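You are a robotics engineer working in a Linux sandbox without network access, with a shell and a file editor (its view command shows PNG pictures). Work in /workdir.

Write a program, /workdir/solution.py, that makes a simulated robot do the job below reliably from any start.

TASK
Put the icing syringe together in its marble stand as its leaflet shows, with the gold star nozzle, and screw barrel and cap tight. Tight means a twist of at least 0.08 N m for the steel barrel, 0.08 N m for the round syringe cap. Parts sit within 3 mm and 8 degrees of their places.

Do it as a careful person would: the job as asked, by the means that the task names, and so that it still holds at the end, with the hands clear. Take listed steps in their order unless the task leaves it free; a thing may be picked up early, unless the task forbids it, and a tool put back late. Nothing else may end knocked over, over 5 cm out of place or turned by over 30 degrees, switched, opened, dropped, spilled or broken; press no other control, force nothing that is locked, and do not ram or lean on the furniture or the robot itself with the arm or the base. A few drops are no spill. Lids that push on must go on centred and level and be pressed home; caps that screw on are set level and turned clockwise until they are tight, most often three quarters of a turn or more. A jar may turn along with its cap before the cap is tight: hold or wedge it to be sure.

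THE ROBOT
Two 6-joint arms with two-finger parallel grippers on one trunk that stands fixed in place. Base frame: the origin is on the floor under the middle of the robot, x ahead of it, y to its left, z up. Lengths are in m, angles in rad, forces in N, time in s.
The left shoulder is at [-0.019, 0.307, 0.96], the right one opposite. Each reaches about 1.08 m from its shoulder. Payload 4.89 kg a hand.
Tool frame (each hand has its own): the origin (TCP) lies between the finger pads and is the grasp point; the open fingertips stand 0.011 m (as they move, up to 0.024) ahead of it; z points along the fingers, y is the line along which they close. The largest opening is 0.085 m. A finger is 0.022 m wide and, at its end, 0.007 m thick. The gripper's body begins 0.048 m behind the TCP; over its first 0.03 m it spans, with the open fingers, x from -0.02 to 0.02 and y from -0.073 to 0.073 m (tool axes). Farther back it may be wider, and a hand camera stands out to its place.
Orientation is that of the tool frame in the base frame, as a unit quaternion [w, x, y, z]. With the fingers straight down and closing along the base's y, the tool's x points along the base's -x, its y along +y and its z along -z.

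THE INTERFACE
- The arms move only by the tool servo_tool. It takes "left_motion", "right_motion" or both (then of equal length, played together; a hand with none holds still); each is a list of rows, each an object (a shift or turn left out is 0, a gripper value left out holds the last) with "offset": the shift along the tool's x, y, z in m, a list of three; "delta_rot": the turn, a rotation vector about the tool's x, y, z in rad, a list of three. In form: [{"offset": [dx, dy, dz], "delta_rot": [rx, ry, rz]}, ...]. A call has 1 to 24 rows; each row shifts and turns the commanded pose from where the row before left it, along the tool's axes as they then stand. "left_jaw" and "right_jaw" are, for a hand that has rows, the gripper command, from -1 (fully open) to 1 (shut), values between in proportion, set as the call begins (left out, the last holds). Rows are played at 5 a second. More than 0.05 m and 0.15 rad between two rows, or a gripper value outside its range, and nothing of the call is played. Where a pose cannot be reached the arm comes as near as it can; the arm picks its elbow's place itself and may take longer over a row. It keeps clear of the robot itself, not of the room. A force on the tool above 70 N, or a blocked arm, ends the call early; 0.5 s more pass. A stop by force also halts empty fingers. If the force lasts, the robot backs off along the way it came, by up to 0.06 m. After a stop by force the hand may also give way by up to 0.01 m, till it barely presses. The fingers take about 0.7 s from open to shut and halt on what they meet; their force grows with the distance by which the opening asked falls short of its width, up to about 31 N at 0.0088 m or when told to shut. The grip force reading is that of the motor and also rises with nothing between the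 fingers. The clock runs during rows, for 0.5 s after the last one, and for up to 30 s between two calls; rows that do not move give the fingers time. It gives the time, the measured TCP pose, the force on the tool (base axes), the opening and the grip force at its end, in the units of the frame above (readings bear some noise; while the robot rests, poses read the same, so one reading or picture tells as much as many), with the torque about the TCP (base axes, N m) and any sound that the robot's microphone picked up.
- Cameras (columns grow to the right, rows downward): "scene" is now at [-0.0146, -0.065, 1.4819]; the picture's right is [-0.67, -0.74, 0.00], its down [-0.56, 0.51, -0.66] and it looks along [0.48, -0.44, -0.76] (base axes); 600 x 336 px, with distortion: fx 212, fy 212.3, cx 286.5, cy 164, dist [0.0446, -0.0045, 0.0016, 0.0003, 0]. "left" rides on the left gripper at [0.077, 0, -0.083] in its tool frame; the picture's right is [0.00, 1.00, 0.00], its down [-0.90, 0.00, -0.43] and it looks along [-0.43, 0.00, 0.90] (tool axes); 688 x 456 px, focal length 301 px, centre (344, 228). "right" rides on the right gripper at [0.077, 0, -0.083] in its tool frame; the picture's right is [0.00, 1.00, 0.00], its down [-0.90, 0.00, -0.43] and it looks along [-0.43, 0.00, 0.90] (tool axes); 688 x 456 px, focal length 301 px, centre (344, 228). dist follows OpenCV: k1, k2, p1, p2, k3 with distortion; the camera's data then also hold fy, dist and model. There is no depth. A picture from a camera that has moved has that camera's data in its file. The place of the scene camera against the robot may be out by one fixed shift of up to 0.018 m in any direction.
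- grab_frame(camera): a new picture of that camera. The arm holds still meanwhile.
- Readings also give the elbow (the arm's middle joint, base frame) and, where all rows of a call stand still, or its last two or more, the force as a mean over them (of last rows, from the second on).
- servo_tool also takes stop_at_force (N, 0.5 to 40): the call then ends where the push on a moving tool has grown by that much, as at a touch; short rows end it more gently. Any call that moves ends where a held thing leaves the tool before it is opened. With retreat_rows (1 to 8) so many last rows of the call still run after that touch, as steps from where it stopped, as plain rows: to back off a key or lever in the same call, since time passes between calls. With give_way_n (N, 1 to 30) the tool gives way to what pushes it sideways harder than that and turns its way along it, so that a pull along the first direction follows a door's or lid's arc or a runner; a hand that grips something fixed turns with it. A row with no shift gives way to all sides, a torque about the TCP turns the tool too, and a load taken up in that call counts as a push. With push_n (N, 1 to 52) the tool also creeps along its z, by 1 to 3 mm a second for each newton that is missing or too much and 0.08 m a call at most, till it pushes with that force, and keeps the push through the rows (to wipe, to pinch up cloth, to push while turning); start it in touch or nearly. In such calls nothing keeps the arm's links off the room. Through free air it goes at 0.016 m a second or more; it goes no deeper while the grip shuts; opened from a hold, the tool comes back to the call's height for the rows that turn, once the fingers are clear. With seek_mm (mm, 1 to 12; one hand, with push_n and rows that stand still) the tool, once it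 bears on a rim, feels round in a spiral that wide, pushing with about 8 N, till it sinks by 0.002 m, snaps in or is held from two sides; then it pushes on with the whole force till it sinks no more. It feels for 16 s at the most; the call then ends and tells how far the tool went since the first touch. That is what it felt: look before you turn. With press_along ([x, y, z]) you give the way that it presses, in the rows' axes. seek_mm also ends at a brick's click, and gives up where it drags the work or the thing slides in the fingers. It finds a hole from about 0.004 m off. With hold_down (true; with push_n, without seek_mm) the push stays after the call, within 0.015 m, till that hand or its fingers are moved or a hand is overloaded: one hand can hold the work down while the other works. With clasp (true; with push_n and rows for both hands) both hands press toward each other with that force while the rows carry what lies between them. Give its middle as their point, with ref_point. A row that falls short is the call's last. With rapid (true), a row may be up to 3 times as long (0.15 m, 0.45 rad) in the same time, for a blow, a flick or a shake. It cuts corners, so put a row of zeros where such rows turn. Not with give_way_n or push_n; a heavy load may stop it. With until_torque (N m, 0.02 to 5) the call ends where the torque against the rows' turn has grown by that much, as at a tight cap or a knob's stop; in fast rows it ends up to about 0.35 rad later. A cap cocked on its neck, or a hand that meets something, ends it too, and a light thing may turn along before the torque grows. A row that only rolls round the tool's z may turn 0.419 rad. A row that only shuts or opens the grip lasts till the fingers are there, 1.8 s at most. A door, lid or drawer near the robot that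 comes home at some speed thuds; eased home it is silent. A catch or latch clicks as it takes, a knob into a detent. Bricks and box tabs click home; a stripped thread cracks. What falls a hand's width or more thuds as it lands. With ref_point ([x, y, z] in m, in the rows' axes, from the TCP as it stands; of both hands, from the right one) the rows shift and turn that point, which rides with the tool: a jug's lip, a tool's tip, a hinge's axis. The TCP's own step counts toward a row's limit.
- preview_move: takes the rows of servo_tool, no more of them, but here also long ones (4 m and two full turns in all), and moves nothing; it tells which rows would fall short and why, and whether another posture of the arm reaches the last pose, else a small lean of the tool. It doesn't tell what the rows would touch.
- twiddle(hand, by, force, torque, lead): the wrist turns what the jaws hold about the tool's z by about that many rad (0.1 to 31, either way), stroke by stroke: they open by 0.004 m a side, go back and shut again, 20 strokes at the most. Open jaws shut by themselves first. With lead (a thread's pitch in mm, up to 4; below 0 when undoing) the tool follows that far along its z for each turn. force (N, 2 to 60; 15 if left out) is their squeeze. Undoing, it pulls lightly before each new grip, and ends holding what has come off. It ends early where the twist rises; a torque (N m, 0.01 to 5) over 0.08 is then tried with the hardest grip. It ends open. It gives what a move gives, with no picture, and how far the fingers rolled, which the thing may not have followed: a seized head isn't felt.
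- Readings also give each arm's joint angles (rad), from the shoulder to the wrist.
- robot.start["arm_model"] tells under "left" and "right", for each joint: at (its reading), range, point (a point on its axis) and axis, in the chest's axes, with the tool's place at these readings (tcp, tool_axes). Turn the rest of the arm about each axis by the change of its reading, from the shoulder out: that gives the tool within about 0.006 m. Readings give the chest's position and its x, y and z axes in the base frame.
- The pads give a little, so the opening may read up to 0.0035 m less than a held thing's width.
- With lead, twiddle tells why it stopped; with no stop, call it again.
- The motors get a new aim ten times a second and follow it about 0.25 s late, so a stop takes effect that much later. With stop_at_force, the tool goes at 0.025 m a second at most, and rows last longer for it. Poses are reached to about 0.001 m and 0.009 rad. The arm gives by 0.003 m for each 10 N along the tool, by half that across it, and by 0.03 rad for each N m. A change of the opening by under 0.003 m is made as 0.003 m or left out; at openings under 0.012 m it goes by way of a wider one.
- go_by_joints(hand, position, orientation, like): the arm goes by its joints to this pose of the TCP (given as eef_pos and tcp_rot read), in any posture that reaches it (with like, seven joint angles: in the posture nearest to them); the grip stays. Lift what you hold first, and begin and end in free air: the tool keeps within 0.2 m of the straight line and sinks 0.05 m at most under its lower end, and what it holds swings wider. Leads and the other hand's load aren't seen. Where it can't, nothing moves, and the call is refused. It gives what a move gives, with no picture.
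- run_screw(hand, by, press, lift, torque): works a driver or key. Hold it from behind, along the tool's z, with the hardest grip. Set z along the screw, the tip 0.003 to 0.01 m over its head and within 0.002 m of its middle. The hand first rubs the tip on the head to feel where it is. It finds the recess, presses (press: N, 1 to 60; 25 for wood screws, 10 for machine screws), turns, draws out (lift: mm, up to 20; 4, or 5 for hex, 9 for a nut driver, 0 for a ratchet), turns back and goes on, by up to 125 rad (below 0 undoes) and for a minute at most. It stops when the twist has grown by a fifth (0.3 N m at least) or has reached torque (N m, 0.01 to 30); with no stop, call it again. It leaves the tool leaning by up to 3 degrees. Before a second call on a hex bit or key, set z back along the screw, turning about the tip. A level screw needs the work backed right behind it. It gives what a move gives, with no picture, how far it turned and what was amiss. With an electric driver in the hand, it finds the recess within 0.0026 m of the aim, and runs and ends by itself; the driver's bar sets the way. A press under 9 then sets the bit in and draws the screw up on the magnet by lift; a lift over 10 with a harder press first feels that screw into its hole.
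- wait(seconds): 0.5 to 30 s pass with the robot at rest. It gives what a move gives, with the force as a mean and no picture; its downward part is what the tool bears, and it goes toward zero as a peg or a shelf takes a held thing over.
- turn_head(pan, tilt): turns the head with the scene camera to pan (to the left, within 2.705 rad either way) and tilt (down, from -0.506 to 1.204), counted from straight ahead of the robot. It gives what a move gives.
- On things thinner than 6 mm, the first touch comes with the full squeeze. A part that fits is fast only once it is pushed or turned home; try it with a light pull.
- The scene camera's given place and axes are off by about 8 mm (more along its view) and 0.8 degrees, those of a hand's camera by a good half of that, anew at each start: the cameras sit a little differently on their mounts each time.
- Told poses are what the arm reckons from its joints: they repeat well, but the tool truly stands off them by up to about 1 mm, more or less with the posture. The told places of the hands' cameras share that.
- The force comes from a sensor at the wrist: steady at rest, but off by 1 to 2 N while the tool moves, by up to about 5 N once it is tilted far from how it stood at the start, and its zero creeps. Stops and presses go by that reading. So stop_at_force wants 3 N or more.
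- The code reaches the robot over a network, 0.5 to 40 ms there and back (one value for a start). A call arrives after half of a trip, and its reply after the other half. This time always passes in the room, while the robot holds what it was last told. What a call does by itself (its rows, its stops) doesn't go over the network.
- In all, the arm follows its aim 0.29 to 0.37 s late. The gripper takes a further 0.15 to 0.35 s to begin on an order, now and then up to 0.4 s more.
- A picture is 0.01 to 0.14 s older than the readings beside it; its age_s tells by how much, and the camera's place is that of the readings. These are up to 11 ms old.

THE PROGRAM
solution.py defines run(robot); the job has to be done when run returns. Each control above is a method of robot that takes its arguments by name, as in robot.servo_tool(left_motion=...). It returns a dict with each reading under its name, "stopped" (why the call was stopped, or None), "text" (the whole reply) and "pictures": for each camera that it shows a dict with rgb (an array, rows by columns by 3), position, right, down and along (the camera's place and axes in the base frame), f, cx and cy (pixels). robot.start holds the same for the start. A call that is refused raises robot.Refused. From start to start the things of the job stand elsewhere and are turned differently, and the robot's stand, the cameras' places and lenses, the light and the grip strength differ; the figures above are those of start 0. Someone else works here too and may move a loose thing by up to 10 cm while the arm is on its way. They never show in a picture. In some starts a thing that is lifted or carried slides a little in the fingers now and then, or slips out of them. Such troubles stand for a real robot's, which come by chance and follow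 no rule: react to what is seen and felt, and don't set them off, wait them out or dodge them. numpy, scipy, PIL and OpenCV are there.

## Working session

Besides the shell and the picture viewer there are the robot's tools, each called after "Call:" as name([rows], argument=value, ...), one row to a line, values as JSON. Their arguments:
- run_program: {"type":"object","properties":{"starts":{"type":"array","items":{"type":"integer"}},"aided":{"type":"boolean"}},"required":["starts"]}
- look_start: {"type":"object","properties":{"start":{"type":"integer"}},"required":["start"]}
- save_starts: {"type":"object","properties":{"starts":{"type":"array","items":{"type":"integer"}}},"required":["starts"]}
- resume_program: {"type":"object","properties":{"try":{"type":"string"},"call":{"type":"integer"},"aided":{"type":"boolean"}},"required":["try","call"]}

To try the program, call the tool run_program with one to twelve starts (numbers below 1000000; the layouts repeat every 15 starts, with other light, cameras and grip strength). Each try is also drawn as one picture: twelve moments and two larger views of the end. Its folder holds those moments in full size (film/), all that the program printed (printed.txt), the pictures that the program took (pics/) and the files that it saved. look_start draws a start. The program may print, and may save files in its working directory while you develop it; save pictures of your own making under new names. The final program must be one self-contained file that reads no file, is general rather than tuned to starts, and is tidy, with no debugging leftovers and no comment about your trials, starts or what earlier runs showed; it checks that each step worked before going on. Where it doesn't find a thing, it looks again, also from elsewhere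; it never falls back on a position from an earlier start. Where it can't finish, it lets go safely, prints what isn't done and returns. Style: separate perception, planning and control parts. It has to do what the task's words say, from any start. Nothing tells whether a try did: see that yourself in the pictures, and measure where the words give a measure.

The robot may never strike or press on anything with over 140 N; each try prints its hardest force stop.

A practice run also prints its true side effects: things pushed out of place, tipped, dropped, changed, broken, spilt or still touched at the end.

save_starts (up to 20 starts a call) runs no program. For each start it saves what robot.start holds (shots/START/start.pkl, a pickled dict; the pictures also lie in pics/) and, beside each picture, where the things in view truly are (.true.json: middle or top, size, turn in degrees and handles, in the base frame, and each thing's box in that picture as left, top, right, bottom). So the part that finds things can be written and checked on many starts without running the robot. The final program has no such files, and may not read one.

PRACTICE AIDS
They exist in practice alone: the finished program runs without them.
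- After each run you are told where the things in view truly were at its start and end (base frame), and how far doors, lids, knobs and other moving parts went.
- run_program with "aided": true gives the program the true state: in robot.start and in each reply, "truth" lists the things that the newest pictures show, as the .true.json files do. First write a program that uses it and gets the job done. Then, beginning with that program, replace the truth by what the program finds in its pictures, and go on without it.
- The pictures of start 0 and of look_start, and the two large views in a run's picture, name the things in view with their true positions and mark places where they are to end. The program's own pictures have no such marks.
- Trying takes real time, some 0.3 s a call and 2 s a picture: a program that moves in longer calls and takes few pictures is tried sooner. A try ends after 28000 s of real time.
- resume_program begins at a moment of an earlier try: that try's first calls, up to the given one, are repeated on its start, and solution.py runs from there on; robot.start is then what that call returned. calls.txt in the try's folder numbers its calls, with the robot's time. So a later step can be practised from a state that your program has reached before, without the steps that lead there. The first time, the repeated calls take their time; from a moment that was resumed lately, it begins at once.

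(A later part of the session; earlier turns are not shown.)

```bash
cd /workdir && cat src/60_job.py
```

```text
# ======================================================================================
# THE JOB
# ======================================================================================

SURVEY_Z = 1.05
# ahead of and to the left of the work's centre, then yaw and pitch, as seen from the arm's base
SURVEY = [(0, 0, -2.4, -0.45), (-0.03, 0.14, -1.7, -0.1), (-0.22, 0.18, -0.8, 0.3), (-0.12, 0, 0, 0),
          (-0.2, 0, 0, 0.45), (-0.2, -0.2, 0.8, 0.25), (-0.03, -0.14, 1.7, -0.1), (0, 0, 2.5, -0.4)]
RECEIVER = {COLLAR: STAND, NOZZLE: COLLAR, BARREL: COLLAR, PLUNGER: BARREL, CAP: BARREL}
LEAST_SCORE = {STAND: 0.5, COLLAR: 0.5, NOZZLE: 0.35, BARREL: 0.5, PLUNGER: 0.45, CAP: 0.6}
HOVER = 0.012
END_OVER_END = frame(BARREL.length * UP, turn([0, np.pi, 0]))


@dataclass
class Load:
    """A held part: its frame in the hand as gripped and as the camera then showed it, and the way back."""
    part: Part
    gripped: np.ndarray
    shown: np.ndarray
    way_back: Transfer


class Job:
    def __init__(self, robot):
        self.arms = [Arm(robot, side) for side in ("right", "left")]
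        self.arm = self.centre = self.grid = self.clutter = self.fixtures = self.bare = self.load = None
        self.seen, self.done = {}, []
        self.barrel_read = False

    # ---- getting about ----

    def others(self, part):
        return [sighting for other, sighting in self.seen.items() if other is not part]

    def terrain(self, without=None):
        return Terrain(self.grid, self.clutter, self.others(without))

    def travel(self, goal, gap):
        """Takes the empty hand to the frame by a free way. Tells whether there was one."""
        arm = self.arm
        points = np.concatenate([hand_points(gap), hand_points(round(arm.gap, 2))])
        for corners in itertools.islice(routes(arm.kinematics, self.terrain(), arm.tool, goal, points, 0.04), 4):
            if arm.can_follow(corners):
                arm.move(*corners, gap=gap)
                return True
        return False

    def rise(self):
        """Takes the hand up to where nothing on the table reaches."""
        arm, tool = self.arm, self.arm.tool
        inward = unit((arm.kinematics.base - tool[:3, 3]) * [1, 1, 0])
        if tool[2, 3] > SURVEY_Z - 0.01:
            return
        goals = [frame([*(tool[:3, 3] + way * inward)[:2], SURVEY_Z], tool_rotation(tool_angles(tool[:3, :3])[0]))
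                 for way in (0, 0.06, 0.12, 0.2, -0.08)]
        goals = [goal for goal in goals if arm.kinematics.solve(goal)[1]]
        if self.grid is None or not any(self.travel(goal, round(arm.gap, 2)) for goal in goals):
            arm.move(shifted(tool, 0.05 * UP), *goals[:1])

    def use(self, arm):
        """Parks the other arm at its side."""
        if arm is not self.arm:
            if self.arm:
                self.rise()
            for self.arm in sorted(self.arms, key=lambda other: other is arm):
                self.rise()
                if self.arm is not arm:
                    side = -self.arm.kinematics.sign
                    self.arm.move(frame([0.36, 0.62 * side, 1.12], tool_rotation(0.5 * side)), gap=FULL_GAP)

    def view_from(self, goals, gap):
        """A picture from the first of the frames that the hand can get to, or None."""
        return self.arm.look() if any(self.travel(goal, gap) for goal in goals[:6]) else None

    def close_views(self, target, elevation, distances, count=2):
        """Pictures of a point from sides well apart."""
        arm, terrain, gap = self.arm, self.terrain(), 0.07
        directions = np.cos(elevation) * heading(np.radians(np.arange(0, 360, 30))) + np.sin(elevation) * UP
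        goals = viewpoints(arm.kinematics, terrain, arm.mount, gap, target, directions, distances)
        views = []
        while len(views) < count and (view := self.view_from(goals, gap)):
            views.append(view)
            sides = unit(((goals @ arm.mount)[:, :3, 3] - target) * [1, 1, 0])
            goals = goals[sides @ unit((view.pose[:3, 3] - target) * [1, 1, 0]) < -0.1]
        return views or [arm.look()]

    # ---- finding things ----

    def find_work(self):
        """Looks from high up for the pink parts, and takes the free table round them as the work's centre."""
        for yaw, arm in itertools.product((0, 0.6, -0.6), self.arms):
            self.use(arm)
            side = -arm.kinematics.sign
            arm.move(frame([0.5, 0.25 * side, 1.15], tool_rotation(yaw, 0, 0.15)), gap=FULL_GAP)
            view = arm.look()
            for spot in ([0.68, 0.05 * side], [0.58, 0.5 * side]):
                self.centre = work_centre(view.picture, view.tool, view.gap, spot)
                if self.centre is not None:
                    return self.use(min(self.arms, key=lambda arm: np.linalg.norm(self.centre - arm.kinematics.base[:2])
                                        + 0.1 * (arm is not self.arm)))
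        raise Mishap("the parts are nowhere in sight")

    def survey_views(self, centre):
        arm, views = self.arm, []
        self.rise()
        bearing = np.arctan2(*(centre - arm.kinematics.base[:2])[::-1])
        nothing = Terrain(Grid.around(centre, 0.1, 0.05), np.full((2, 2), TABLE_Z), [])
        for ahead, left, yaw, pitch in SURVEY:
            shifts = np.array(sorted(np.arange(-0.3, 0.2, 0.02), key=abs))
            places = [*centre, SURVEY_Z] + (ahead + shifts[:, None]) * heading(bearing) + left * heading(bearing + np.pi / 2)
            goals = frame(places, tool_rotation(bearing + yaw, 0, pitch))
            for goal in goals[nothing.clearance(arm.kinematics, goals, hand_points(FULL_GAP)) > 0][:9:3]:
                if arm.can_follow([goal]):
                    arm.move(goal, gap=FULL_GAP)
                    views.append(arm.look())
                    break
        if len(views) < 3:
            raise Mishap("the table could not be seen from enough sides")
        return views

    def survey(self):
        """Finds the parts and the clutter afresh, and looks further round while a part is missing."""
        arm, views = self.arm, self.survey_views(self.centre)
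        self.grid = self.grid or Grid.around(self.centre, 1.3, 0.005)
        if not arm.calibrated:
            shift = reading_offset(views)
            arm.offset = arm.offset + shift
            for view in views:
                view.tool = shifted(view.tool, shift)
            arm.camera.error = Features(views).mount_error()
            learn_table_colour(views, self.centre)
        for elsewhere in ([0, 0.25], [0, -0.25], [0.2, 0], None):
            volume = Volume(views, self.grid)
            self.identify(volume)
            missing = [part.name for part in [STAND, *ASSEMBLY] if part not in self.seen]
            if not missing or elsewhere is None:
                break
            views = views[:len(SURVEY)] + self.survey_views(self.centre + elsewhere)
        if not arm.calibrated:
            refine(list(self.seen.values()), views, (3, 2, 2), mount=True)
        self.clutter = clutter_heights(volume, list(self.seen.values()), Features(views).points())
        self.fixtures = self.clutter if self.fixtures is None else self.fixtures
        self.bare = table_area(volume)[0]
        if missing:
            raise Stuck("not found: " + ", ".join(missing))
        if not arm.calibrated:
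            views += self.close_views(self.seen[STAND].middle, 1.2, [0.2, 0.24, 0.3])
            refine(list(self.seen.values()), views, (3, 2, 2), mount=True)
            arm.calibrated = True
        self.centre = np.mean([sighting.middle[:2] for sighting in self.seen.values()], 0)

    def identify(self, volume):
        """Finds the stand with what sits in it, then the loose parts."""
        self.seen = {part: self.seen[part] for part in [STAND, *self.done] if part in self.seen}
        if not self.seen or not self.stand_is_there(volume.views):
            stand = detect(STAND, volume, [], TABLE_Z)
            if stand is None or stand.score < LEAST_SCORE[STAND]:
                self.seen = {}
                return
            self.seen = {part: Sighting(part, shifted(stand.pose, (part.seat - part.thread) * UP))
                         for part in [STAND, *self.done]}
        for part in ASSEMBLY[len(self.done):]:
            others = self.others(part)
            fixtures = np.full(volume.grid.points.shape[:2], TABLE_Z) if self.fixtures is None else self.fixtures
            occupied = Terrain(self.grid, fixtures, others).heights[::2, ::2]
            best = detect(part, volume, others, occupied)
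            if part is ASSEMBLY[len(self.done)] and self.fixtures is not None:
                best = likeliest([best, self.sight_in_seat(part, volume.views)])
            if self.fixtures is not None and (best is None or best.score < LEAST_SCORE[part] + 0.08):
                best = likeliest([best, detect(part, volume, others, occupied, fallen=True)])
            if best and best.score >= LEAST_SCORE[part]:
                self.seen[part] = best
        self.barrel_read = False

    def stand_is_there(self, views):
        try:
            self.track_assembly(views, 0.01)
        except Mishap:
            return False
        return (agreement(self.seen[STAND], views, self.others(STAND)) or 0.0) > LEAST_SCORE[STAND]

    def seat(self, part):
        """The part's frame once it is set in place, on the axis of the part that takes it."""
        stand = self.seen[STAND].pose
        return frame([*self.seen[RECEIVER[part]].middle[:2], stand[2, 3] + part.seat], stand[:3, :3])

    def sight_in_seat(self, part, views):
        """The part standing straight in its seat, unless it fits clearly better askew or perched on it."""
        seat, others = self.seat(part), self.others(part)
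        straight = locate(Sighting(part, seat, SEATED), views, np.outer([0, -part.thread], UP), others)
        askew = locate(Sighting(part, seat, LOOSE), views, np.outer([0, 0.006, 0.012, 0.019], UP), others)
        return askew if askew.score > straight.score + 0.15 else straight

    def is_seated(self, part):
        sighting = self.seen[part]
        off = sighting.middle - part.middle(self.seat(part))
        return (np.linalg.norm(off[:2]) < 0.005 and -0.004 - part.thread < off[2] < 0.004
                and sighting.tilt < np.radians(7))

    def track(self, part, views, limit):
        """Measures a loose part again where it was last seen."""
        old, others = self.seen[part], self.others(part)
        new = Sighting(part, old.pose)
        refine([new], views, (8, 5, 3, 2), others)
        score = agreement(new, views, others)
        if score is not None:
            if score < 0.6 * LEAST_SCORE[part] or np.linalg.norm(new.middle - old.middle) > limit:
                raise Mishap(f"the {part.name} is no longer where it was")
            self.seen[part] = new
        return self.seen[part]

    def track_assembly(self, views, limit, held=()):
        """Measures the stand again, as one body with what is assembled in it."""
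        group = [Sighting(part, self.seen[part].pose) for part in [*self.done[::-1], STAND]]
        others = [sighting for part, sighting in self.seen.items() if part not in [STAND, *self.done, *(
            sighting.part for sighting in held)]] + [*held]
        if len(views) == 1:  # One picture tells little about the distance, so that is left as it was.
            group[0].spread, group[0].axes = ACROSS_SIGHT, facing(group[0].middle - views[0].pose[:3, 3])
        refine(group, views, (8, 5, 3, 2), others, rigid=True)
        scores = [score for sighting in group if (score := agreement(sighting, views, others + group)) is not None]
        shift = group[0].middle - self.seen[group[0].part].middle
        if np.linalg.norm(shift) > limit or (scores and np.mean(scores) < 0.35):
            raise Mishap("the stand is no longer where it was")
        for sighting in group:
            self.seen[sighting.part] = Sighting(sighting.part, shifted(sighting.pose, -shift * UP))

    def read_barrel(self):
        """Looks into the barrel's mouths: the chamfered one has to come on top."""
        arm, evidence = self.arm, 0.0
        for end in (1, 0):
            pose = self.seen[BARREL].pose
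            mouth, outward = pose[:3, 3] + end * BARREL.length * pose[:3, 2], (2 * end - 1) * pose[:3, 2]
            directions = unit(np.cos(0.9) * heading(np.radians(np.arange(0, 360, 15))) + np.sin(0.9) * UP)
            directions = directions[np.argsort(-directions @ outward)]
            directions = directions[directions @ outward > 0.45]
            view = self.view_from(viewpoints(arm.kinematics, self.terrain(), arm.mount, 0.07, mouth + 0.012 * outward,
                                             directions, [0.17, 0.2, 0.24]), 0.07)
            if view:
                gleam = rim_gleam(self.track(BARREL, [view], 0.006).pose, end, view)
                evidence += 0.0 if gleam is None else (2 * end - 1) * (gleam - 0.25)
        if evidence < 0:
            self.seen[BARREL].pose = self.seen[BARREL].pose @ END_OVER_END
        self.barrel_read = True

    # ---- handling parts ----

    def entry(self, part):
        """The height at which the part's foot hangs clear over what is assembled."""
        return HOVER + max(self.seen[other].pose[2, 3] + other.length for other in [STAND, *self.done])

    def begin_transfer(self, part):
        """Chooses how to carry the part, and brings the open hand before it."""
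        terrain, source, seat = self.terrain(part), self.seen[part].pose, self.seat(part)
        bare, rise = self.grid.at(self.bare, terrain.grid.points), self.entry(part) - seat[2, 3]
        for arms in ([self.arm], self.arms):
            for transfer in itertools.islice(transfers(arms, terrain, bare, part, source, seat, rise), 0, 120, 3):
                if transfer.arm is not self.arm:
                    self.use(transfer.arm)
                    self.survey()
                    return None
                in_hand = invert(transfer.take) @ source
                way = self.carry_route(part, transfer, transfer.take, in_hand, terrain)
                before = backed(transfer.take, APPROACH)
                if way and self.travel(before, part.width + SPARE_GAP):
                    if self.arm.can_follow([transfer.take, *way, transfer.leave]):
                        return transfer
        raise Mishap(f"there is no way to take the {part.name}")

    def carry_route(self, part, transfer, tool, in_hand, terrain):
        """The way from the grasp to where the part hangs over its target, or None."""
        kinematics = self.arm.kinematics
        points = np.concatenate([hand_points(part.width), load_points(part, in_hand)])
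        lifts = shifted(np.array([tool] * 8), np.linspace(0.015, 0.12, 8)[:, None] * UP)
        lifts = lifts[terrain.clearance(kinematics, lifts, points) >= 0]
        over = self.hover(part, transfer, in_hand)
        way = next(routes(kinematics, terrain, lifts[0], over, points, 0.008), None) if len(lifts) else None
        return way and [lifts[0], *way]

    def hover(self, part, transfer, in_hand):
        """The tool's frame with the part straight over its target."""
        goal = self.aim(part, transfer, in_hand)
        return shifted(goal, (self.entry(part) - self.seat(part)[2, 3] if transfer.final else 0.02) * UP)

    def aim(self, part, transfer, in_hand):
        """The tool's frame that puts the part, as it sits in the hand, on its target."""
        target = self.seat(part) if transfer.final else transfer.target
        planned = transfer.leave @ in_hand
        spin = np.arctan2(*(target[:3, :3].T @ planned[:3, 0])[1::-1])
        if part.spin_period:
            spin -= wrap(spin, part.spin_period)
        return target @ frame(rotation=yawed(spin)) @ invert(in_hand)

    def sight_in_hand(self, part, in_hand, view, slide):
        """The held part's frame in the tool's frame, as one picture shows it."""
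        spread = IN_HAND * [1, 1, 1, *[1 if part.length > 0.1 else 0.01] * 3]
        shifts = [(x, 0, z) for x, z in itertools.product(np.arange(-slide, slide + 1e-4, 0.003), repeat=2)]
        sighting = locate(Sighting(part, view.tool @ in_hand, spread, view.tool[:3, :3]), [view], shifts)
        return invert(view.tool) @ sighting.pose, sighting.score

    def pick(self, part, transfer):
        """Takes the part, and notes how it sits in the hand and how the camera shows that."""
        arm, planned = self.arm, invert(transfer.take) @ self.seen[part].pose
        goal = self.track(part, [arm.look()], 0.006).pose @ invert(planned)
        if difference(backed(goal, APPROACH), arm.tool)[0] > 0.002:
            arm.move(backed(goal, APPROACH))
        if arm.feel(goal):
            raise Mishap(f"the fingers touched something beside the {part.name}")
        pose = self.track(part, [arm.look()], 0.003).pose
        arm.grip(part)
        # The pads centre and square the part; it keeps its place and its lean between them.
        found = invert(arm.tool) @ pose
        lean = Rotation.from_matrix(found[:3, :3] @ planned[:3, :3].T).as_rotvec() * [0, 1, 0]
        contact = invert(planned)[2, 3] * UP
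        rotation = turn(lean) @ planned[:3, :3]
        in_hand = frame(carry(found, contact[None])[0] * [1, 0, 1] - rotation @ contact, rotation)
        shown = self.sight_in_hand(part, in_hand, arm.look(), 0.003)[0]
        in_hand[1, 3] += (part.middle(shown) - part.middle(in_hand))[1]
        self.load = Load(part, in_hand, shown, Transfer(arm, arm.tool, arm.tool, pose, False))

    def transfer(self, part):
        """Carries the part to its seat, or to a place from where it can be taken better."""
        transfer = self.begin_transfer(part)
        if transfer:
            self.pick(part, transfer)
            self.deliver(transfer)
            if transfer.final:
                self.inspect(part)

    def deliver(self, transfer):
        """Carries the held part to the transfer's target, sets it down there and lets go."""
        arm, load, part = self.arm, self.load, self.load.part
        way = self.carry_route(part, transfer, arm.tool, load.gripped, self.terrain(part))
        if not way:
            raise Mishap(f"there is no way to carry the {part.name}")
        arm.move(*way)
        for attempt in range(4):
            view = arm.look()
            shown = self.sight_in_hand(part, load.shown, view, 0.009)[0]
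            load.gripped, load.shown = shown @ invert(load.shown) @ load.gripped, shown
            if transfer.final:
                self.track_assembly([view], 0.005, [Sighting(part, view.tool @ load.gripped)])
            arm.move(self.hover(part, transfer, load.gripped))
            if self.lower(part, transfer, load.gripped):
                self.seen[part] = Sighting(part, self.aim(part, transfer, load.gripped) @ load.gripped)
                return self.let_go(part)
            arm.move(self.hover(part, transfer, load.gripped))
        raise Mishap(f"the {part.name} does not go in")

    def lower(self, part, transfer, in_hand):
        """Lowers the held part till it bears or may be left to slide in. Tells whether it got so far."""
        arm, goal = self.arm, self.aim(part, transfer, in_hand)
        if transfer.final and part.fall:  # The fingers stay just above the rim, so that they can open.
            goal[2, 3], beyond = max(goal[2, 3], transfer.leave[2, 3]), 0.0
        else:
            beyond = 0.003 + part.thread
        short = lambda: arm.tool[2, 3] - goal[2, 3]
        touched = arm.feel(shifted(goal, -beyond * UP), 4.0)
        if touched and transfer.final and short() > 0.004:
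            arm.seek()
            touched = arm.feel(shifted(arm.tool, -(short() + beyond) * UP), 4.0)
        arrived = short() <= (0.004 if transfer.final else 0.008)
        if touched and arrived and not beyond:
            arm.move(shifted(arm.tool, 0.002 * UP))
        return arrived

    def let_go(self, part):
        self.load = None
        self.arm.set_gap(part.width + SPARE_GAP)
        self.arm.move(backed(self.arm.tool, APPROACH))

    def inspect(self, part):
        """Measures the assembly, and the part in its seat, from two sides."""
        top = part.middle(self.seat(part)) + part.length / 2 * UP
        views = self.close_views(top, 1.1, [0.17, 0.2, 0.24, 0.3])
        self.seen[part] = Sighting(part, self.seat(part))
        self.track_assembly(views, 0.01)
        self.seen[part] = self.sight_in_seat(part, views)
        if self.seen[part].score < 0.6 * LEAST_SCORE[part] or not self.is_seated(part):
            raise Mishap(f"the {part.name} does not sit in its place")

    def stroke_range(self, part):
        """The tool's frames, in clockwise order, through which the hand can turn the seated part."""
        height, depth = part.grips[-1 if part is BARREL else 0]
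        place = self.seat(part)[:3, 3] + (height + tip_reach(part.width) - depth) * UP
        kinematics, terrain = self.arm.kinematics, self.terrain(part)
        bearing = kinematics.sign * kinematics.solve(frame(place, FINGERS_DOWN))[0][0]
        tools = frame(place, tool_rotation(bearing - np.arange(-2.8, 2.81, 0.1)))
        points = hand_points(part.width + SPARE_GAP)
        free = np.minimum(*(terrain.clearance(kinematics, frames, points)
                            for frames in (tools, backed(tools, APPROACH)))) > 0.003
        labels, count = ndimage.label(free)
        return tools[labels == 1 + np.bincount(labels)[1:].argmax()] if count else tools[:0]

    def screw(self, part):
        """Turns the part clockwise, stroke by stroke, till it is tight. Tells whether it got so."""
        arm, tools = self.arm, self.stroke_range(part)
        while len(tools) > 10 and not (self.travel(backed(tools[0], APPROACH), part.width + SPARE_GAP)
                                       and arm.can_follow(tools[::5])):
            tools = tools[3:-3]
        if len(tools) <= 10:
            raise Mishap(f"there is no room to turn the {part.name}")
        start = shifted(tools[0], (self.track(part, [arm.look()], 0.005).middle - tools[0][:3, 3]) * [1, 1, 0])
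        if arm.feel(start):
            raise Mishap(f"the fingers touched something beside the {part.name}")
        turned, tight = 0.0, False
        for stroke in range(int(np.ceil(130 / len(tools)))):
            if stroke:
                arm.set_gap(part.width + SPARE_GAP)
                arm.move(frame(arm.tool[:3, 3], start[:3, :3]))
            arm.grip(part)
            angle, tight = arm.stroke(0.1 * (len(tools) - 1), engage=not stroke)
            turned += angle
            if tight:
                break
        self.let_go(part)
        return tight

    # ---- the order of work ----

    def advance(self, part):
        """Does what the part needs next."""
        if not self.is_seated(part):
            if part is BARREL and not self.barrel_read:
                self.read_barrel()
            self.transfer(part)
            return
        if part.thread:
            tight = self.screw(part)
            self.inspect(part)
            if not tight and part is BARREL:
                self.seen[part].pose = self.seen[part].pose @ END_OVER_END
                self.barrel_read = True
                return
            if not tight or self.seen[part].pose[2, 3] > self.seat(part)[2, 3] - part.thread + 0.003:
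                raise Mishap(f"the {part.name} has not gone down its thread")
        seat = self.seat(part)
        self.seen[part] = Sighting(part, frame([*self.seen[part].middle[:2], seat[2, 3] - part.thread], seat[:3, :3]))
        self.done.append(part)

    def back_off(self):
        """Puts back what the hand holds and draws the hand back."""
        arm = self.arm
        if arm.holding and self.load:
            try:
                self.deliver(self.load.way_back)
            except Mishap:
                if arm.holding:
                    arm.feel(shifted(arm.tool, -0.2 * UP), 4.0)
        self.load = None
        arm.set_gap(min(arm.gap + SPARE_GAP, FULL_GAP))
        if arm.tool[2, 3] < SURVEY_Z - APPROACH:
            arm.feel(backed(arm.tool, 0.05))
        self.rise()

    def work(self):
        mishaps, lost = 0, True
        for _ in range(40):
            try:
                if lost:
                    if self.centre is None:
                        self.find_work()
                    else:
                        self.back_off()
                    self.survey()
                    lost = False
                if len(self.done) == len(ASSEMBLY):
                    return
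                self.advance(ASSEMBLY[len(self.done)])
            except Mishap as mishap:
                print(f"Looking again: {mishap}.")
                mishaps, lost = mishaps + 1, True
                if mishaps > 10:
                    return


def run(robot):
    job = Job(robot)
    try:
        job.work()
    except Stuck as error:
        print(f"Giving up: {error}.")
    try:
        job.back_off() if job.arm.holding else job.rise()
    except Mishap as mishap:
        print(f"The hand could not be drawn back: {mishap}.")
    left = [part.name for part in ASSEMBLY if part not in job.done]
    print("Not done: " + ", ".join(left) + "." if left else "The syringe is assembled; barrel and cap are tight.")
```

```bash
cd /workdir && cat src/50_control.py src/40_planning.py dev/debug.py
```

```text
# ======================================================================================
# CONTROL: moving, gripping and feeling with one arm
# ======================================================================================

ROWS_PER_CALL = 24
THREAD_LEAD = 0.003 / (2 * np.pi)
SNUG, FIRM, TIGHT = 0.06, 0.12, 0.2


class Mishap(Exception):
    """A step went otherwise than planned; the job looks again and tries anew."""


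class Stuck(Exception):
    """The job can't go on."""


def rows_through(frames):
    steps = invert(frames[:-1]) @ frames[1:]
    turns = Rotation.from_matrix(steps[:, :3, :3]).as_rotvec()
    return [{"offset": step[:3, 3].tolist(), "delta_rot": rotation.tolist()} for step, rotation in zip(steps, turns)]


class Arm:
    def __init__(self, robot, side):
        self.robot, self.side, self.reply = robot, side, robot.start
        self.kinematics, self.camera = Kinematics(robot.start, side), Camera()
        self.offset, self.mount, self.calibrated = np.zeros(3), None, False
        self.holding = None

    def read(self, name):
        return np.array(self.reply[f"{self.side}_{name}"], float)

    @property
    def tool(self):
        rotation = Rotation.from_quat(np.roll(self.read("tcp_rot"), -1)).as_matrix()
        return frame(self.read("eef_pos") + self.offset, rotation)

    @property
    def gap(self):
        return float(self.read("finger_gap"))

    @property
    def twist(self):
        """The torque that resists a clockwise turn about the fingers' direction."""
        return -self.read("moment") @ self.tool[:3, 2]

    def look(self):
        view = View(self.robot.grab_frame(camera=self.side)["pictures"][self.side], self.camera, self.tool, self.gap)
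        self.mount = invert(view.tool) @ view.pose
        return view

    def servo(self, rows, gap=None, **options):
        """Plays one call. Tells whether the touch or twist asked for has ended it."""
        options[f"{self.side}_motion"] = rows
        if gap is not None:
            options[f"{self.side}_jaw"] = float(np.clip(1 - 2 * gap / FULL_GAP, -1, 1))
        try:
            self.reply = self.robot.servo_tool(**options)
        except self.robot.Refused as refusal:
            raise Mishap(f"a move was refused: {refusal}") from refusal
        stop = self.reply["stopped"]
        if self.holding and self.gap < self.holding.width - 0.006:
            part, self.holding = self.holding, None
            raise Mishap(f"the {part.name} slipped out of the fingers")
        if stop and "asked" not in stop and "seek_mm" not in options:
            raise Mishap(f"a move was stopped: {stop}")
        return bool(stop)

    def play(self, frames, gap=None, **options):
        for first in range(0, len(frames), ROWS_PER_CALL):
            if self.servo(rows_through(np.array([self.tool, *frames[first:first + ROWS_PER_CALL]])), gap, **options):
                return True
        return False

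    def can_follow(self, corners):
        """Asks the robot whether it would keep clear of itself on the way through these frames."""
        path = self.kinematics.path([self.tool, *corners], 0.04, 0.13)
        picks = np.unique(np.linspace(0, len(path) - 1, ROWS_PER_CALL + 1).round().astype(int))
        try:
            preview = self.robot.preview_move(**{f"{self.side}_motion": rows_through(path[picks])})
        except self.robot.Refused:
            return False
        return "every row is in reach" in preview["text"]

    def move(self, *corners, gap=None):
        """Goes through the frames, with a pause in each, and checks that it has arrived."""
        frames, last = [], self.tool
        for corner in corners:
            if max(difference(last, corner)) > 0.002 or corner is corners[-1]:
                frames += [*self.kinematics.path([last, corner], 0.03 if self.holding else 0.04, 0.13)[1:], corner]
                last = corner
        self.play(frames, gap)
        distance, angle = difference(self.tool, corners[-1])
        if distance > 0.006 or angle > 0.04:
            raise Mishap("the hand did not arrive")

    def feel(self, goal, force=5.0):
        """Goes slowly toward the frame. Tells whether it touched something first."""
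        return self.play(self.kinematics.path([self.tool, goal], 0.004, 0.03)[1:], stop_at_force=force)

    def seek(self, width=4.0, force=8.0):
        """Presses the held part down and feels round for the hole."""
        down = self.tool[:3, :3].T @ -UP
        self.servo([{}] * 3, push_n=force, seek_mm=width, press_along=down.tolist())

    def set_gap(self, gap):
        self.holding = None
        self.servo([{}] * 2, gap)

    def grip(self, part):
        self.set_gap(0.0)
        if abs(self.gap - part.width) > 0.004:
            raise Mishap(f"the fingers did not close on the {part.name}")
        self.holding = part

    def wind(self, angle, step, **options):
        """Turns clockwise and follows the thread down."""
        count = int(np.clip(np.ceil(angle / step), 1, ROWS_PER_CALL))
        step = min(step, angle / count)
        advance = 0.0 if "push_n" in options else THREAD_LEAD * step
        return self.servo([{"offset": [0, 0, advance], "delta_rot": [0, 0, step]}] * count, **options)

    def stroke(self, angle, engage):
        """Screws the held part on by up to this angle. Gives the angle turned, and whether it got tight.

        Where the twist rises it goes on in small steps, so that the stand is not turned along.
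        """
        slack, start, wary, firm = self.twist, self.read("joint angles")[-1], 2, 0
        if engage:
            wary = 4 * self.wind(0.5, 0.04, push_n=6.0, until_torque=SNUG)
        for _ in range(80):
            turned = abs(self.read("joint angles")[-1] - start)
            if turned > angle - 0.05:
                break
            if not wary:
                wary = 4 * self.wind(angle - turned, 0.06, until_torque=SNUG)
                continue
            self.wind(0.02 if firm else 0.03, 0.03)
            twist = self.twist - slack
            wary, firm = 4 if twist > 0.7 * SNUG else wary - 1, firm + (twist > FIRM)
            if twist > TIGHT or firm > 14:
                return turned, True
        return turned, False


# ======================================================================================
# PLANNING: free space, paths, viewpoints and grasps
# ======================================================================================

APPROACH = 0.07
SPARE_GAP = 0.016
LEANS = np.radians(np.arange(-180, 180, 15))


def backed(tools, distance):
    return shifted(tools, -distance * tools[..., :3, 2])


@lru_cache
def hand_points(gap):
    """Points on the hand, with the room that each needs beside it and under it."""
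    rows = []
    for number, (low, high) in enumerate(gripper_boxes(gap)):
        pad = number in (0, 1, 4, 5)
        counts = np.ceil((high - low) / (0.0115 if pad else 0.02)).astype(int)
        lattice = np.indices(counts + 1).reshape(3, -1).T
        lattice = lattice[np.any((lattice == 0) | (lattice == counts), 1)]
        room = (0.001, 0.0015) if pad else (0.005, 0.006)
        rows.append(np.column_stack([low + (high - low) * lattice / counts, np.tile(room, (len(lattice), 1))]))
    return np.concatenate(rows)


def load_points(part, in_hand):
    points = carry(in_hand, part.faces[::3, 0])
    return np.column_stack([points, np.full((len(points), 2), 0.003)])


class Terrain:
    """What stands on the table, as a height for each cell."""
    LAYER = 0.004

    def __init__(self, grid, clutter, sightings):
        self.grid = Grid(grid.corner, grid.step / 2, grid.size * 2)
        self.heights = np.float32(grid.at(clutter, self.grid.points))
        for sighting in sightings:
            faces = carry(sighting.pose, sighting.part.faces)
            drawn = np.zeros_like(self.heights)
            for face in faces[np.argsort(faces[..., 2].max(1))]:
                cv2.fillConvexPoly(drawn, np.int32(self.grid.cells(face)[:, ::-1]), face[:, 2].max())
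            self.heights = np.maximum(self.heights, drawn)
        levels = np.arange(TABLE_Z + self.LAYER, self.heights.max() + 2 * self.LAYER, self.LAYER)
        self.distances = self.grid.step * np.minimum(
            [cv2.distanceTransform(np.uint8(self.heights < level), cv2.DIST_L2, 5) - 0.5 for level in levels], 100)

    def room(self, points, beside, under):
        """How much nearer things could be to each point, sideways; negative where they touch."""
        i, j = np.moveaxis(self.grid.cells(points), -1, 0)
        lowest = points[..., 2] - under
        layers = np.clip(((lowest - TABLE_Z) / self.LAYER).astype(int), 0, len(self.distances) - 1)
        return np.where(lowest < self.heights[i, j], -1, self.distances[layers, i, j] - beside)

    def clearance(self, kinematics, tools, points):
        """The least room round the arm and the given points of the hand, at each tool frame."""
        joints, allowed, links = kinematics.solve(tools)
        chain = np.concatenate([links, backed(tools, 0.18)[:, None, :3, 3]], 1)
        arm = np.concatenate([chain[:, :-1] + share * np.diff(chain, axis=1) for share in (0.25, 0.5, 0.75, 1)], 1)
        allowed &= np.linalg.norm((chain[:, 1:] - kinematics.base)[..., :2], axis=-1).min(1) > 0.24
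        least = np.where(allowed, self.room(arm, 0.06, 0.06).min(1), -1)
        free = least >= 0
        least[free] = np.minimum(least[free], self.room(carry(tools[free], points[:, :3]), *points[:, 3:].T).min(1))
        return least


def routes(kinematics, terrain, start, goal, points, air):
    """Free ways between two tool frames, as lists of corners; the lowest ways come first."""
    def is_free(corners, drop, room):
        path = kinematics.path(corners)
        smooth = np.abs(np.diff(kinematics.solve(path)[0], axis=0)).max() < 0.35
        return smooth and terrain.clearance(kinematics, path[1:], points + [0, 0, 0, 0, drop]).min() >= room

    def raised(tool, level, inward):
        return shifted(tool, max(level - tool[2, 3], 0) * UP + inward * unit((kinematics.base - tool[:3, 3]) * [1, 1, 0]))

    def upright(tool):
        return frame(tool[:3, 3], tool_rotation(tool_angles(tool[:3, :3])[0]))

    for caution in (1, 0.4):
        for rise, inward, level_hand in itertools.product(
                (0, 0.015, 0.03, 0.05, 0.075, 0.1, 0.13, 0.17, 0.22, 0.28), (0, 0.06, 0.13, -0.08), (False, True)):
            first, last = (raised(tool, min(start[2, 3], goal[2, 3]) + rise, inward) for tool in (start, goal))
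            middle = [first, upright(first), upright(last), last] if level_hand else [first, last]
            if is_free(middle, caution * air, caution * 0.015) and is_free([start, *middle, goal], 0, 0):
                yield [*middle, goal]


def awkwardness(kinematics, tools):
    """A cost for leaning hands, a stretched arm and a wrist near its limits."""
    joints = kinematics.solve(tools)[0]
    lean = np.arccos(np.clip(-tools[..., 2, 2], -1, 1))
    return (0.5 * lean + 0.5 * lean ** 2 + 2 * np.abs(tools[..., 2, 1]) + ramp(joints[..., 2], 0.65, 0.3)
            + ramp(np.abs(joints[..., 4] - np.pi / 2), 0.8, 1.2) + 0.03 * (joints[..., 5] - joints[..., 0]) ** 2)


def viewpoints(kinematics, terrain, mount, gap, target, directions, distances):
    """Free tool frames from which the camera sees the target well, the handiest first."""
    directions = unit(np.reshape(directions, (-1, 3)))
    rolls = np.radians(np.arange(0, 360, 20))
    direction, distance, roll = (axis.ravel() for axis in np.meshgrid(np.arange(len(directions)), distances, rolls))
    along = -directions[direction]
    aimed = facing(along) @ yawed(roll) @ turn([-0.15, 0, 0])
    tools = frame(target - distance[:, None] * along, aimed) @ invert(mount)
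    sight = target - np.linspace(0.05, 0.15, 11)[:, None] * along[:, None]
    room = terrain.clearance(kinematics, tools, hand_points(gap) + [0, 0, 0, 0, 0.02])
    good = (room > 0.015) & (terrain.room(sight, 0.012, 0).min(1) > 0)
    cost = awkwardness(kinematics, tools) + 10 * distance + 0.1 * direction
    return tools[good][np.argsort(cost[good])]


@lru_cache
def grasp_frames(part):
    """Tool frames in the part's frame by grip, lean and spin, and which grips and leans fit the hand."""
    spins = np.arange(0, 2 * np.pi - 0.01, part.spin_period or np.radians(15))
    rotations = tool_rotation(spins, 0.0, LEANS[:, None])
    frames = np.array([backed(frame(height * UP, rotations), tip_reach(part.width) - depth)
                       for height, depth in part.grips])
    boxes = np.delete(gripper_boxes(part.width), [0, 1, 2, 4, 5, 6], 0)
    points = carry(invert(frames[:, :, 0]), part.faces[:, 0])[..., None, :]
    return frames, ~np.any(np.all((points > boxes[:, 0] - 0.003) & (points < boxes[:, 1] + 0.003), -1), (-1, -2))


def grasp_options(arms, terrain, part, pose, fall=0.0, rise=0.03):
    """Costs and tool frames, by arm, grip, lean and spin, for taking or leaving the part at a pose.

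    The part may be held up to fall above the pose, and must be free to go straight up by rise.
    """
    frames, fits = grasp_frames(part)
    if not part.spin_period:
        pose = pose @ frame(rotation=yawed(-np.arctan2(pose[2, 0], pose[2, 1] + 1e-3)))
    tools = pose @ frames
    shut, opened = hand_points(part.width), hand_points(part.width + SPARE_GAP)
    tips = carry(tools, np.concatenate([points[points[:, 2] > 0.01, :3] for points in (shut, opened)]))
    lift = np.maximum(terrain.grid.at(terrain.heights, tips) + 0.002 - tips[..., 2], 0).max(-1)
    possible = fits[..., None] & (tools[..., 2, 2] < 0.01) & (lift <= fall + 0.0004)
    tools = shifted(tools, lift[..., None] * UP)
    costs = np.full((len(arms), *possible.shape), np.inf)
    for cost, arm in zip(costs, arms):
        room = np.where(possible, np.inf, -1)
        for moved, points in ((tools, opened), (backed(tools, APPROACH), opened), (shifted(tools, rise * UP), shut),
                              (backed(tools, APPROACH / 2), opened)):
            free = room > 0.001
            room[free] = np.minimum(room[free], terrain.clearance(arm.kinematics, moved[free], points))
        free = room > 0.001
        cost[free] = (awkwardness(arm.kinematics, tools[free]) + 1.5 * ramp(room[free], 0.02, 0) ** 2
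                      + 30 * lift[free] + 0.3 * np.nonzero(free)[0])
    return costs, tools


@dataclass
class Transfer:
    """One carry: the arm, the tool's frames at both ends, and where the part is to be left."""
    arm: object
    take: np.ndarray
    leave: np.ndarray
    target: np.ndarray
    final: bool


def spare_poses(terrain, bare, part, around):
    """Ways to lay the part down on free table, for a change of grip."""
    grid, poses, taken = terrain.grid, [], []
    room = np.minimum(terrain.distances[1], grid.step * ndimage.distance_transform_edt(bare))
    merit = np.minimum(room, 0.09) - 0.15 * np.linalg.norm(grid.points - around[:2], axis=-1)
    for _ in range(3):
        taken.append(grid.points[np.unravel_index(merit.argmax(), merit.shape)])
        merit[np.linalg.norm(grid.points - taken[-1], axis=-1) < 0.1] = -1
    for spot, tilt in itertools.product(taken, part.rests):
        for yaw in np.arange(0, 2 * np.pi, np.pi / 4) if tilt % 180 else [0.0]:
            pose = part.resting(tilt, spot, yaw)
            steady = part is not NOZZLE or tilt > 0
            if steady and grid.at(room, carry(pose, part.centres)).min() > 0.02:
                poses.append(pose)
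    return poses


def transfers(arms, terrain, bare, part, source, seat, rise):
    """First carries that bring the part nearer to its seat, the best first.

    If no one grip suits both ends, the part is laid down on the way, twice at the most.
    """
    def ranked(ends, final):
        totals = np.array([take_costs[..., None] + (costs + onward[..., None])[..., None, :]
                           for _, costs, _, onward in ends])
        for end, arm, grip, lean, first, last in zip(*np.unravel_index(np.argsort(totals, None)[:400], totals.shape)):
            if np.isfinite(totals[end, arm, grip, lean, first, last]):
                pose, _, tools, _ = ends[end]
                yield Transfer(arms[arm], take_tools[grip, lean, first], tools[grip, lean, last], pose, final)

    take_costs, take_tools = grasp_options(arms, terrain, part, source)
    seat_costs, seat_tools = grasp_options(arms, terrain, part, seat, part.fall, rise)
    onward = seat_costs.min(-1)
    yield from ranked([(seat, seat_costs, seat_tools, np.zeros_like(onward))], True)
    around = (part.middle(seat) + arms[0].kinematics.base * 0.4) / 1.4
    stops = [(pose, *grasp_options(arms, terrain, part, pose)) for pose in spare_poses(terrain, bare, part, around)]
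    for _ in range(2 if stops else 0):
        values = [np.min(costs.min(-1) + onward) for _, costs, _ in stops]
        yield from ranked([(*stop, np.full_like(onward, value)) for stop, value in zip(stops, values)], False)
        onward = np.min([costs.min(-1) + value for (_, costs, _), value in zip(stops, values)], 0)


# ---- development wrapper (not in the final file) ----
import pickle as _pk, time as _tm, traceback as _tb
_NAMES={'marble syringe stand':STAND,'six-sided collar':COLLAR,'star nozzle':NOZZLE,'steel barrel':BARREL,'plunger':PLUNGER,'round syringe cap':CAP}
_LOG=[]; _T={}; _VIEWS=[]; _S={'t':0,'tag':''}
def _l(*a): _LOG.append('%6.1f '%_S['t']+' '.join(str(np.round(x,1).tolist()) if isinstance(x,np.ndarray) else ('%.2f'%x if isinstance(x,float) else str(x)) for x in a))
def _err(s): return (s.middle-_T[s.part]['centre'])*1000 if s.part in _T else ''
class _R:
    def __init__(s,r): s.r=r; s.start=r.start; s.Refused=r.Refused
    def __getattr__(s,n):
        def f(**k):
            g=getattr(s.r,n)(**k)
            for t in g.get('truth') or []:
                if t['name'] in _NAMES: _T[_NAMES[t['name']]]=t
            _S['t']=g.get('time',_S['t'])
            if n=='preview_move' and 'every row is in reach' not in g['text']: _S['pv']=1; _l('PREVIEW',_S['tag'],g['text'][g['text'].find('('):][:90].replace('\n',' '))
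            return g
        return f
def _wrap(cls,name,after):
    old=getattr(cls,name)
    def new(self,*a,**k):
        tag=_S['tag']
        if cls is Job and name not in('track','travel','track_assembly'): _S['tag']=name+' '+(a[0].name if a and isinstance(a[0],Part) else '')
        try: r=old(self,*a,**k)
        except Mishap as m:
            if not hasattr(m,'l'): m.l=1; _l('MISHAP in',_S['tag'],m,{p.name:(t['centre'],t['tilt']) for p,t in _T.items()})
            raise
        finally: _S['tag']=tag
        after(self,r,*a,**k); return r
    setattr(cls,name,new)
def _servo(s,r,rows,gap=None,**k):
    if k: _l('  servo',len(rows),'+'.join(q[:5] for q in k),'stop' if r else '','tcp',s.tool[:3,3]*1000,'F',s.read('wrist_force'),'tw %.3f'%s.twist,'q6 %.2f'%s.read('joint angles')[-1],'g %.1f'%(s.gap*1000),str(s.reply['stopped'])[30:90] if 'seek_mm' in k else '')
    elif s.holding and len(rows)==1: _l('  step tw %.3f'%s.twist,'q6 %.2f'%s.read('joint angles')[-1],'F',s.read('wrist_force'))
_wrap(Arm,'servo',_servo)
_wrap(Arm,'grip',lambda s,r,p:_l('grip',p.name,'g %.1f'%(s.gap*1000),'F',s.read('wrist_force'),'tw %.3f'%s.twist))
_wrap(Arm,'look',lambda s,v:_VIEWS.append(dict(tag=_S['tag'],pic=dict(v.picture),tool=v.tool,gap=v.gap,side=s.side,error=s.camera.error.copy(),colour=s.camera.table_colour,time=_S['t'],truth=list(_T.values()),seen={p.name:q.pose.copy() for p,q in _S['job'].seen.items()})))
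_wrap(Job,'find_work',lambda s,r:_l('centre',s.centre*1000,s.arm.side))
_wrap(Job,'identify',lambda s,r,v:_l('identify',len(v.views),*[x for q in s.seen.values() for x in('|',q.part.name[-3:],float(q.score),'t%d'%np.degrees(q.tilt),_err(q))]))
_wrap(Job,'survey',lambda s,r:_l('survey cam',s.arm.camera.error*1000,'stand',_err(s.seen[STAND]),'cpu',_tm.process_time()))
_wrap(Job,'track',lambda s,r,p,v,*a:_l('track',p.name,_S['tag'][:8],agreement(r,v,s.others(p)),_err(r),'at',r.middle[:2]*1000))
_wrap(Job,'track_assembly',lambda s,r,v,lim,held=():_l('assembly',_S['tag'][:12],*[x for p in [STAND,*s.done] for x in('|',p.name[-3:],agreement(s.seen[p],v,[q for q in s.others(p) if q.part not in [h.part for h in held]]+list(held)),_err(s.seen[p]))]))
_wrap(Job,'sight_in_seat',lambda s,r,p,v:_l('inseat',p.name,len(v),float(r.score),'off',(r.middle-p.middle(s.seat(p)))*1000,'tilt',float(np.degrees(r.tilt)),'err',_err(r),_T.get(p,{}).get('tilt')))
_wrap(Job,'sight_in_hand',lambda s,r,p,ih,v,*a:_l('inhand',p.name,float(r[1]),'d',(p.middle(r[0])-p.middle(ih))*1000,'rot',np.degrees(Rotation.from_matrix(r[0][:3,:3]@ih[:3,:3].T).as_rotvec()),'true',(carry(invert(v.tool),np.array([_T[p]['centre']]))[0]-p.middle(ih))*1000 if p in _T else ''))
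_wrap(Job,'begin_transfer',lambda s,t,p:t and _l('TRANSFER',p.name,t.arm.side,t.final,np.degrees(tool_angles(t.take[:3,:3])),np.degrees(tool_angles(t.leave[:3,:3]))))
_wrap(Job,'lower',lambda s,r,p,t,ih:_l('lower',r,'foot-target',((s.arm.tool@ih)[:3,3]-(s.aim(p,t,ih)@ih)[:3,3])*1000,'F',s.arm.read('wrist_force')))
_wrap(Job,'read_barrel',lambda s,r:_l('barrel dir',float(s.seen[BARREL].pose[:3,2]@heading(np.radians(_T[BARREL]['yaw']))) if BARREL in _T else ''))
_wrap(Job,'travel',lambda s,r,*a:r or _l('no way'))
for _n in('screw','pick','transfer','inspect','back_off','advance'): _wrap(Job,_n,lambda s,r,*a,_n=_n:_n=='screw' and _l('SCREWED',r))
_mc=rim_gleam
def rim_gleam(*a):
    r=_mc(*a); _l('gleam end',a[1],r and float(r)); return r
_init=Job.__init__
def _i(s,r): _init(s,r); _S['job']=s
Job.__init__=_i
_run=run
def run(robot):
    try: _run(_R(robot))
    except Exception: print(_tb.format_exc()[-900:])
    _l('END cpu',_tm.process_time(),len(_VIEWS),'pictures')
    open('log.txt','w').write('\n'.join(_LOG)+'\n'); _pk.dump(dict(views=_VIEWS,start=dict(robot.start)),open('views.pkl','wb'))
```

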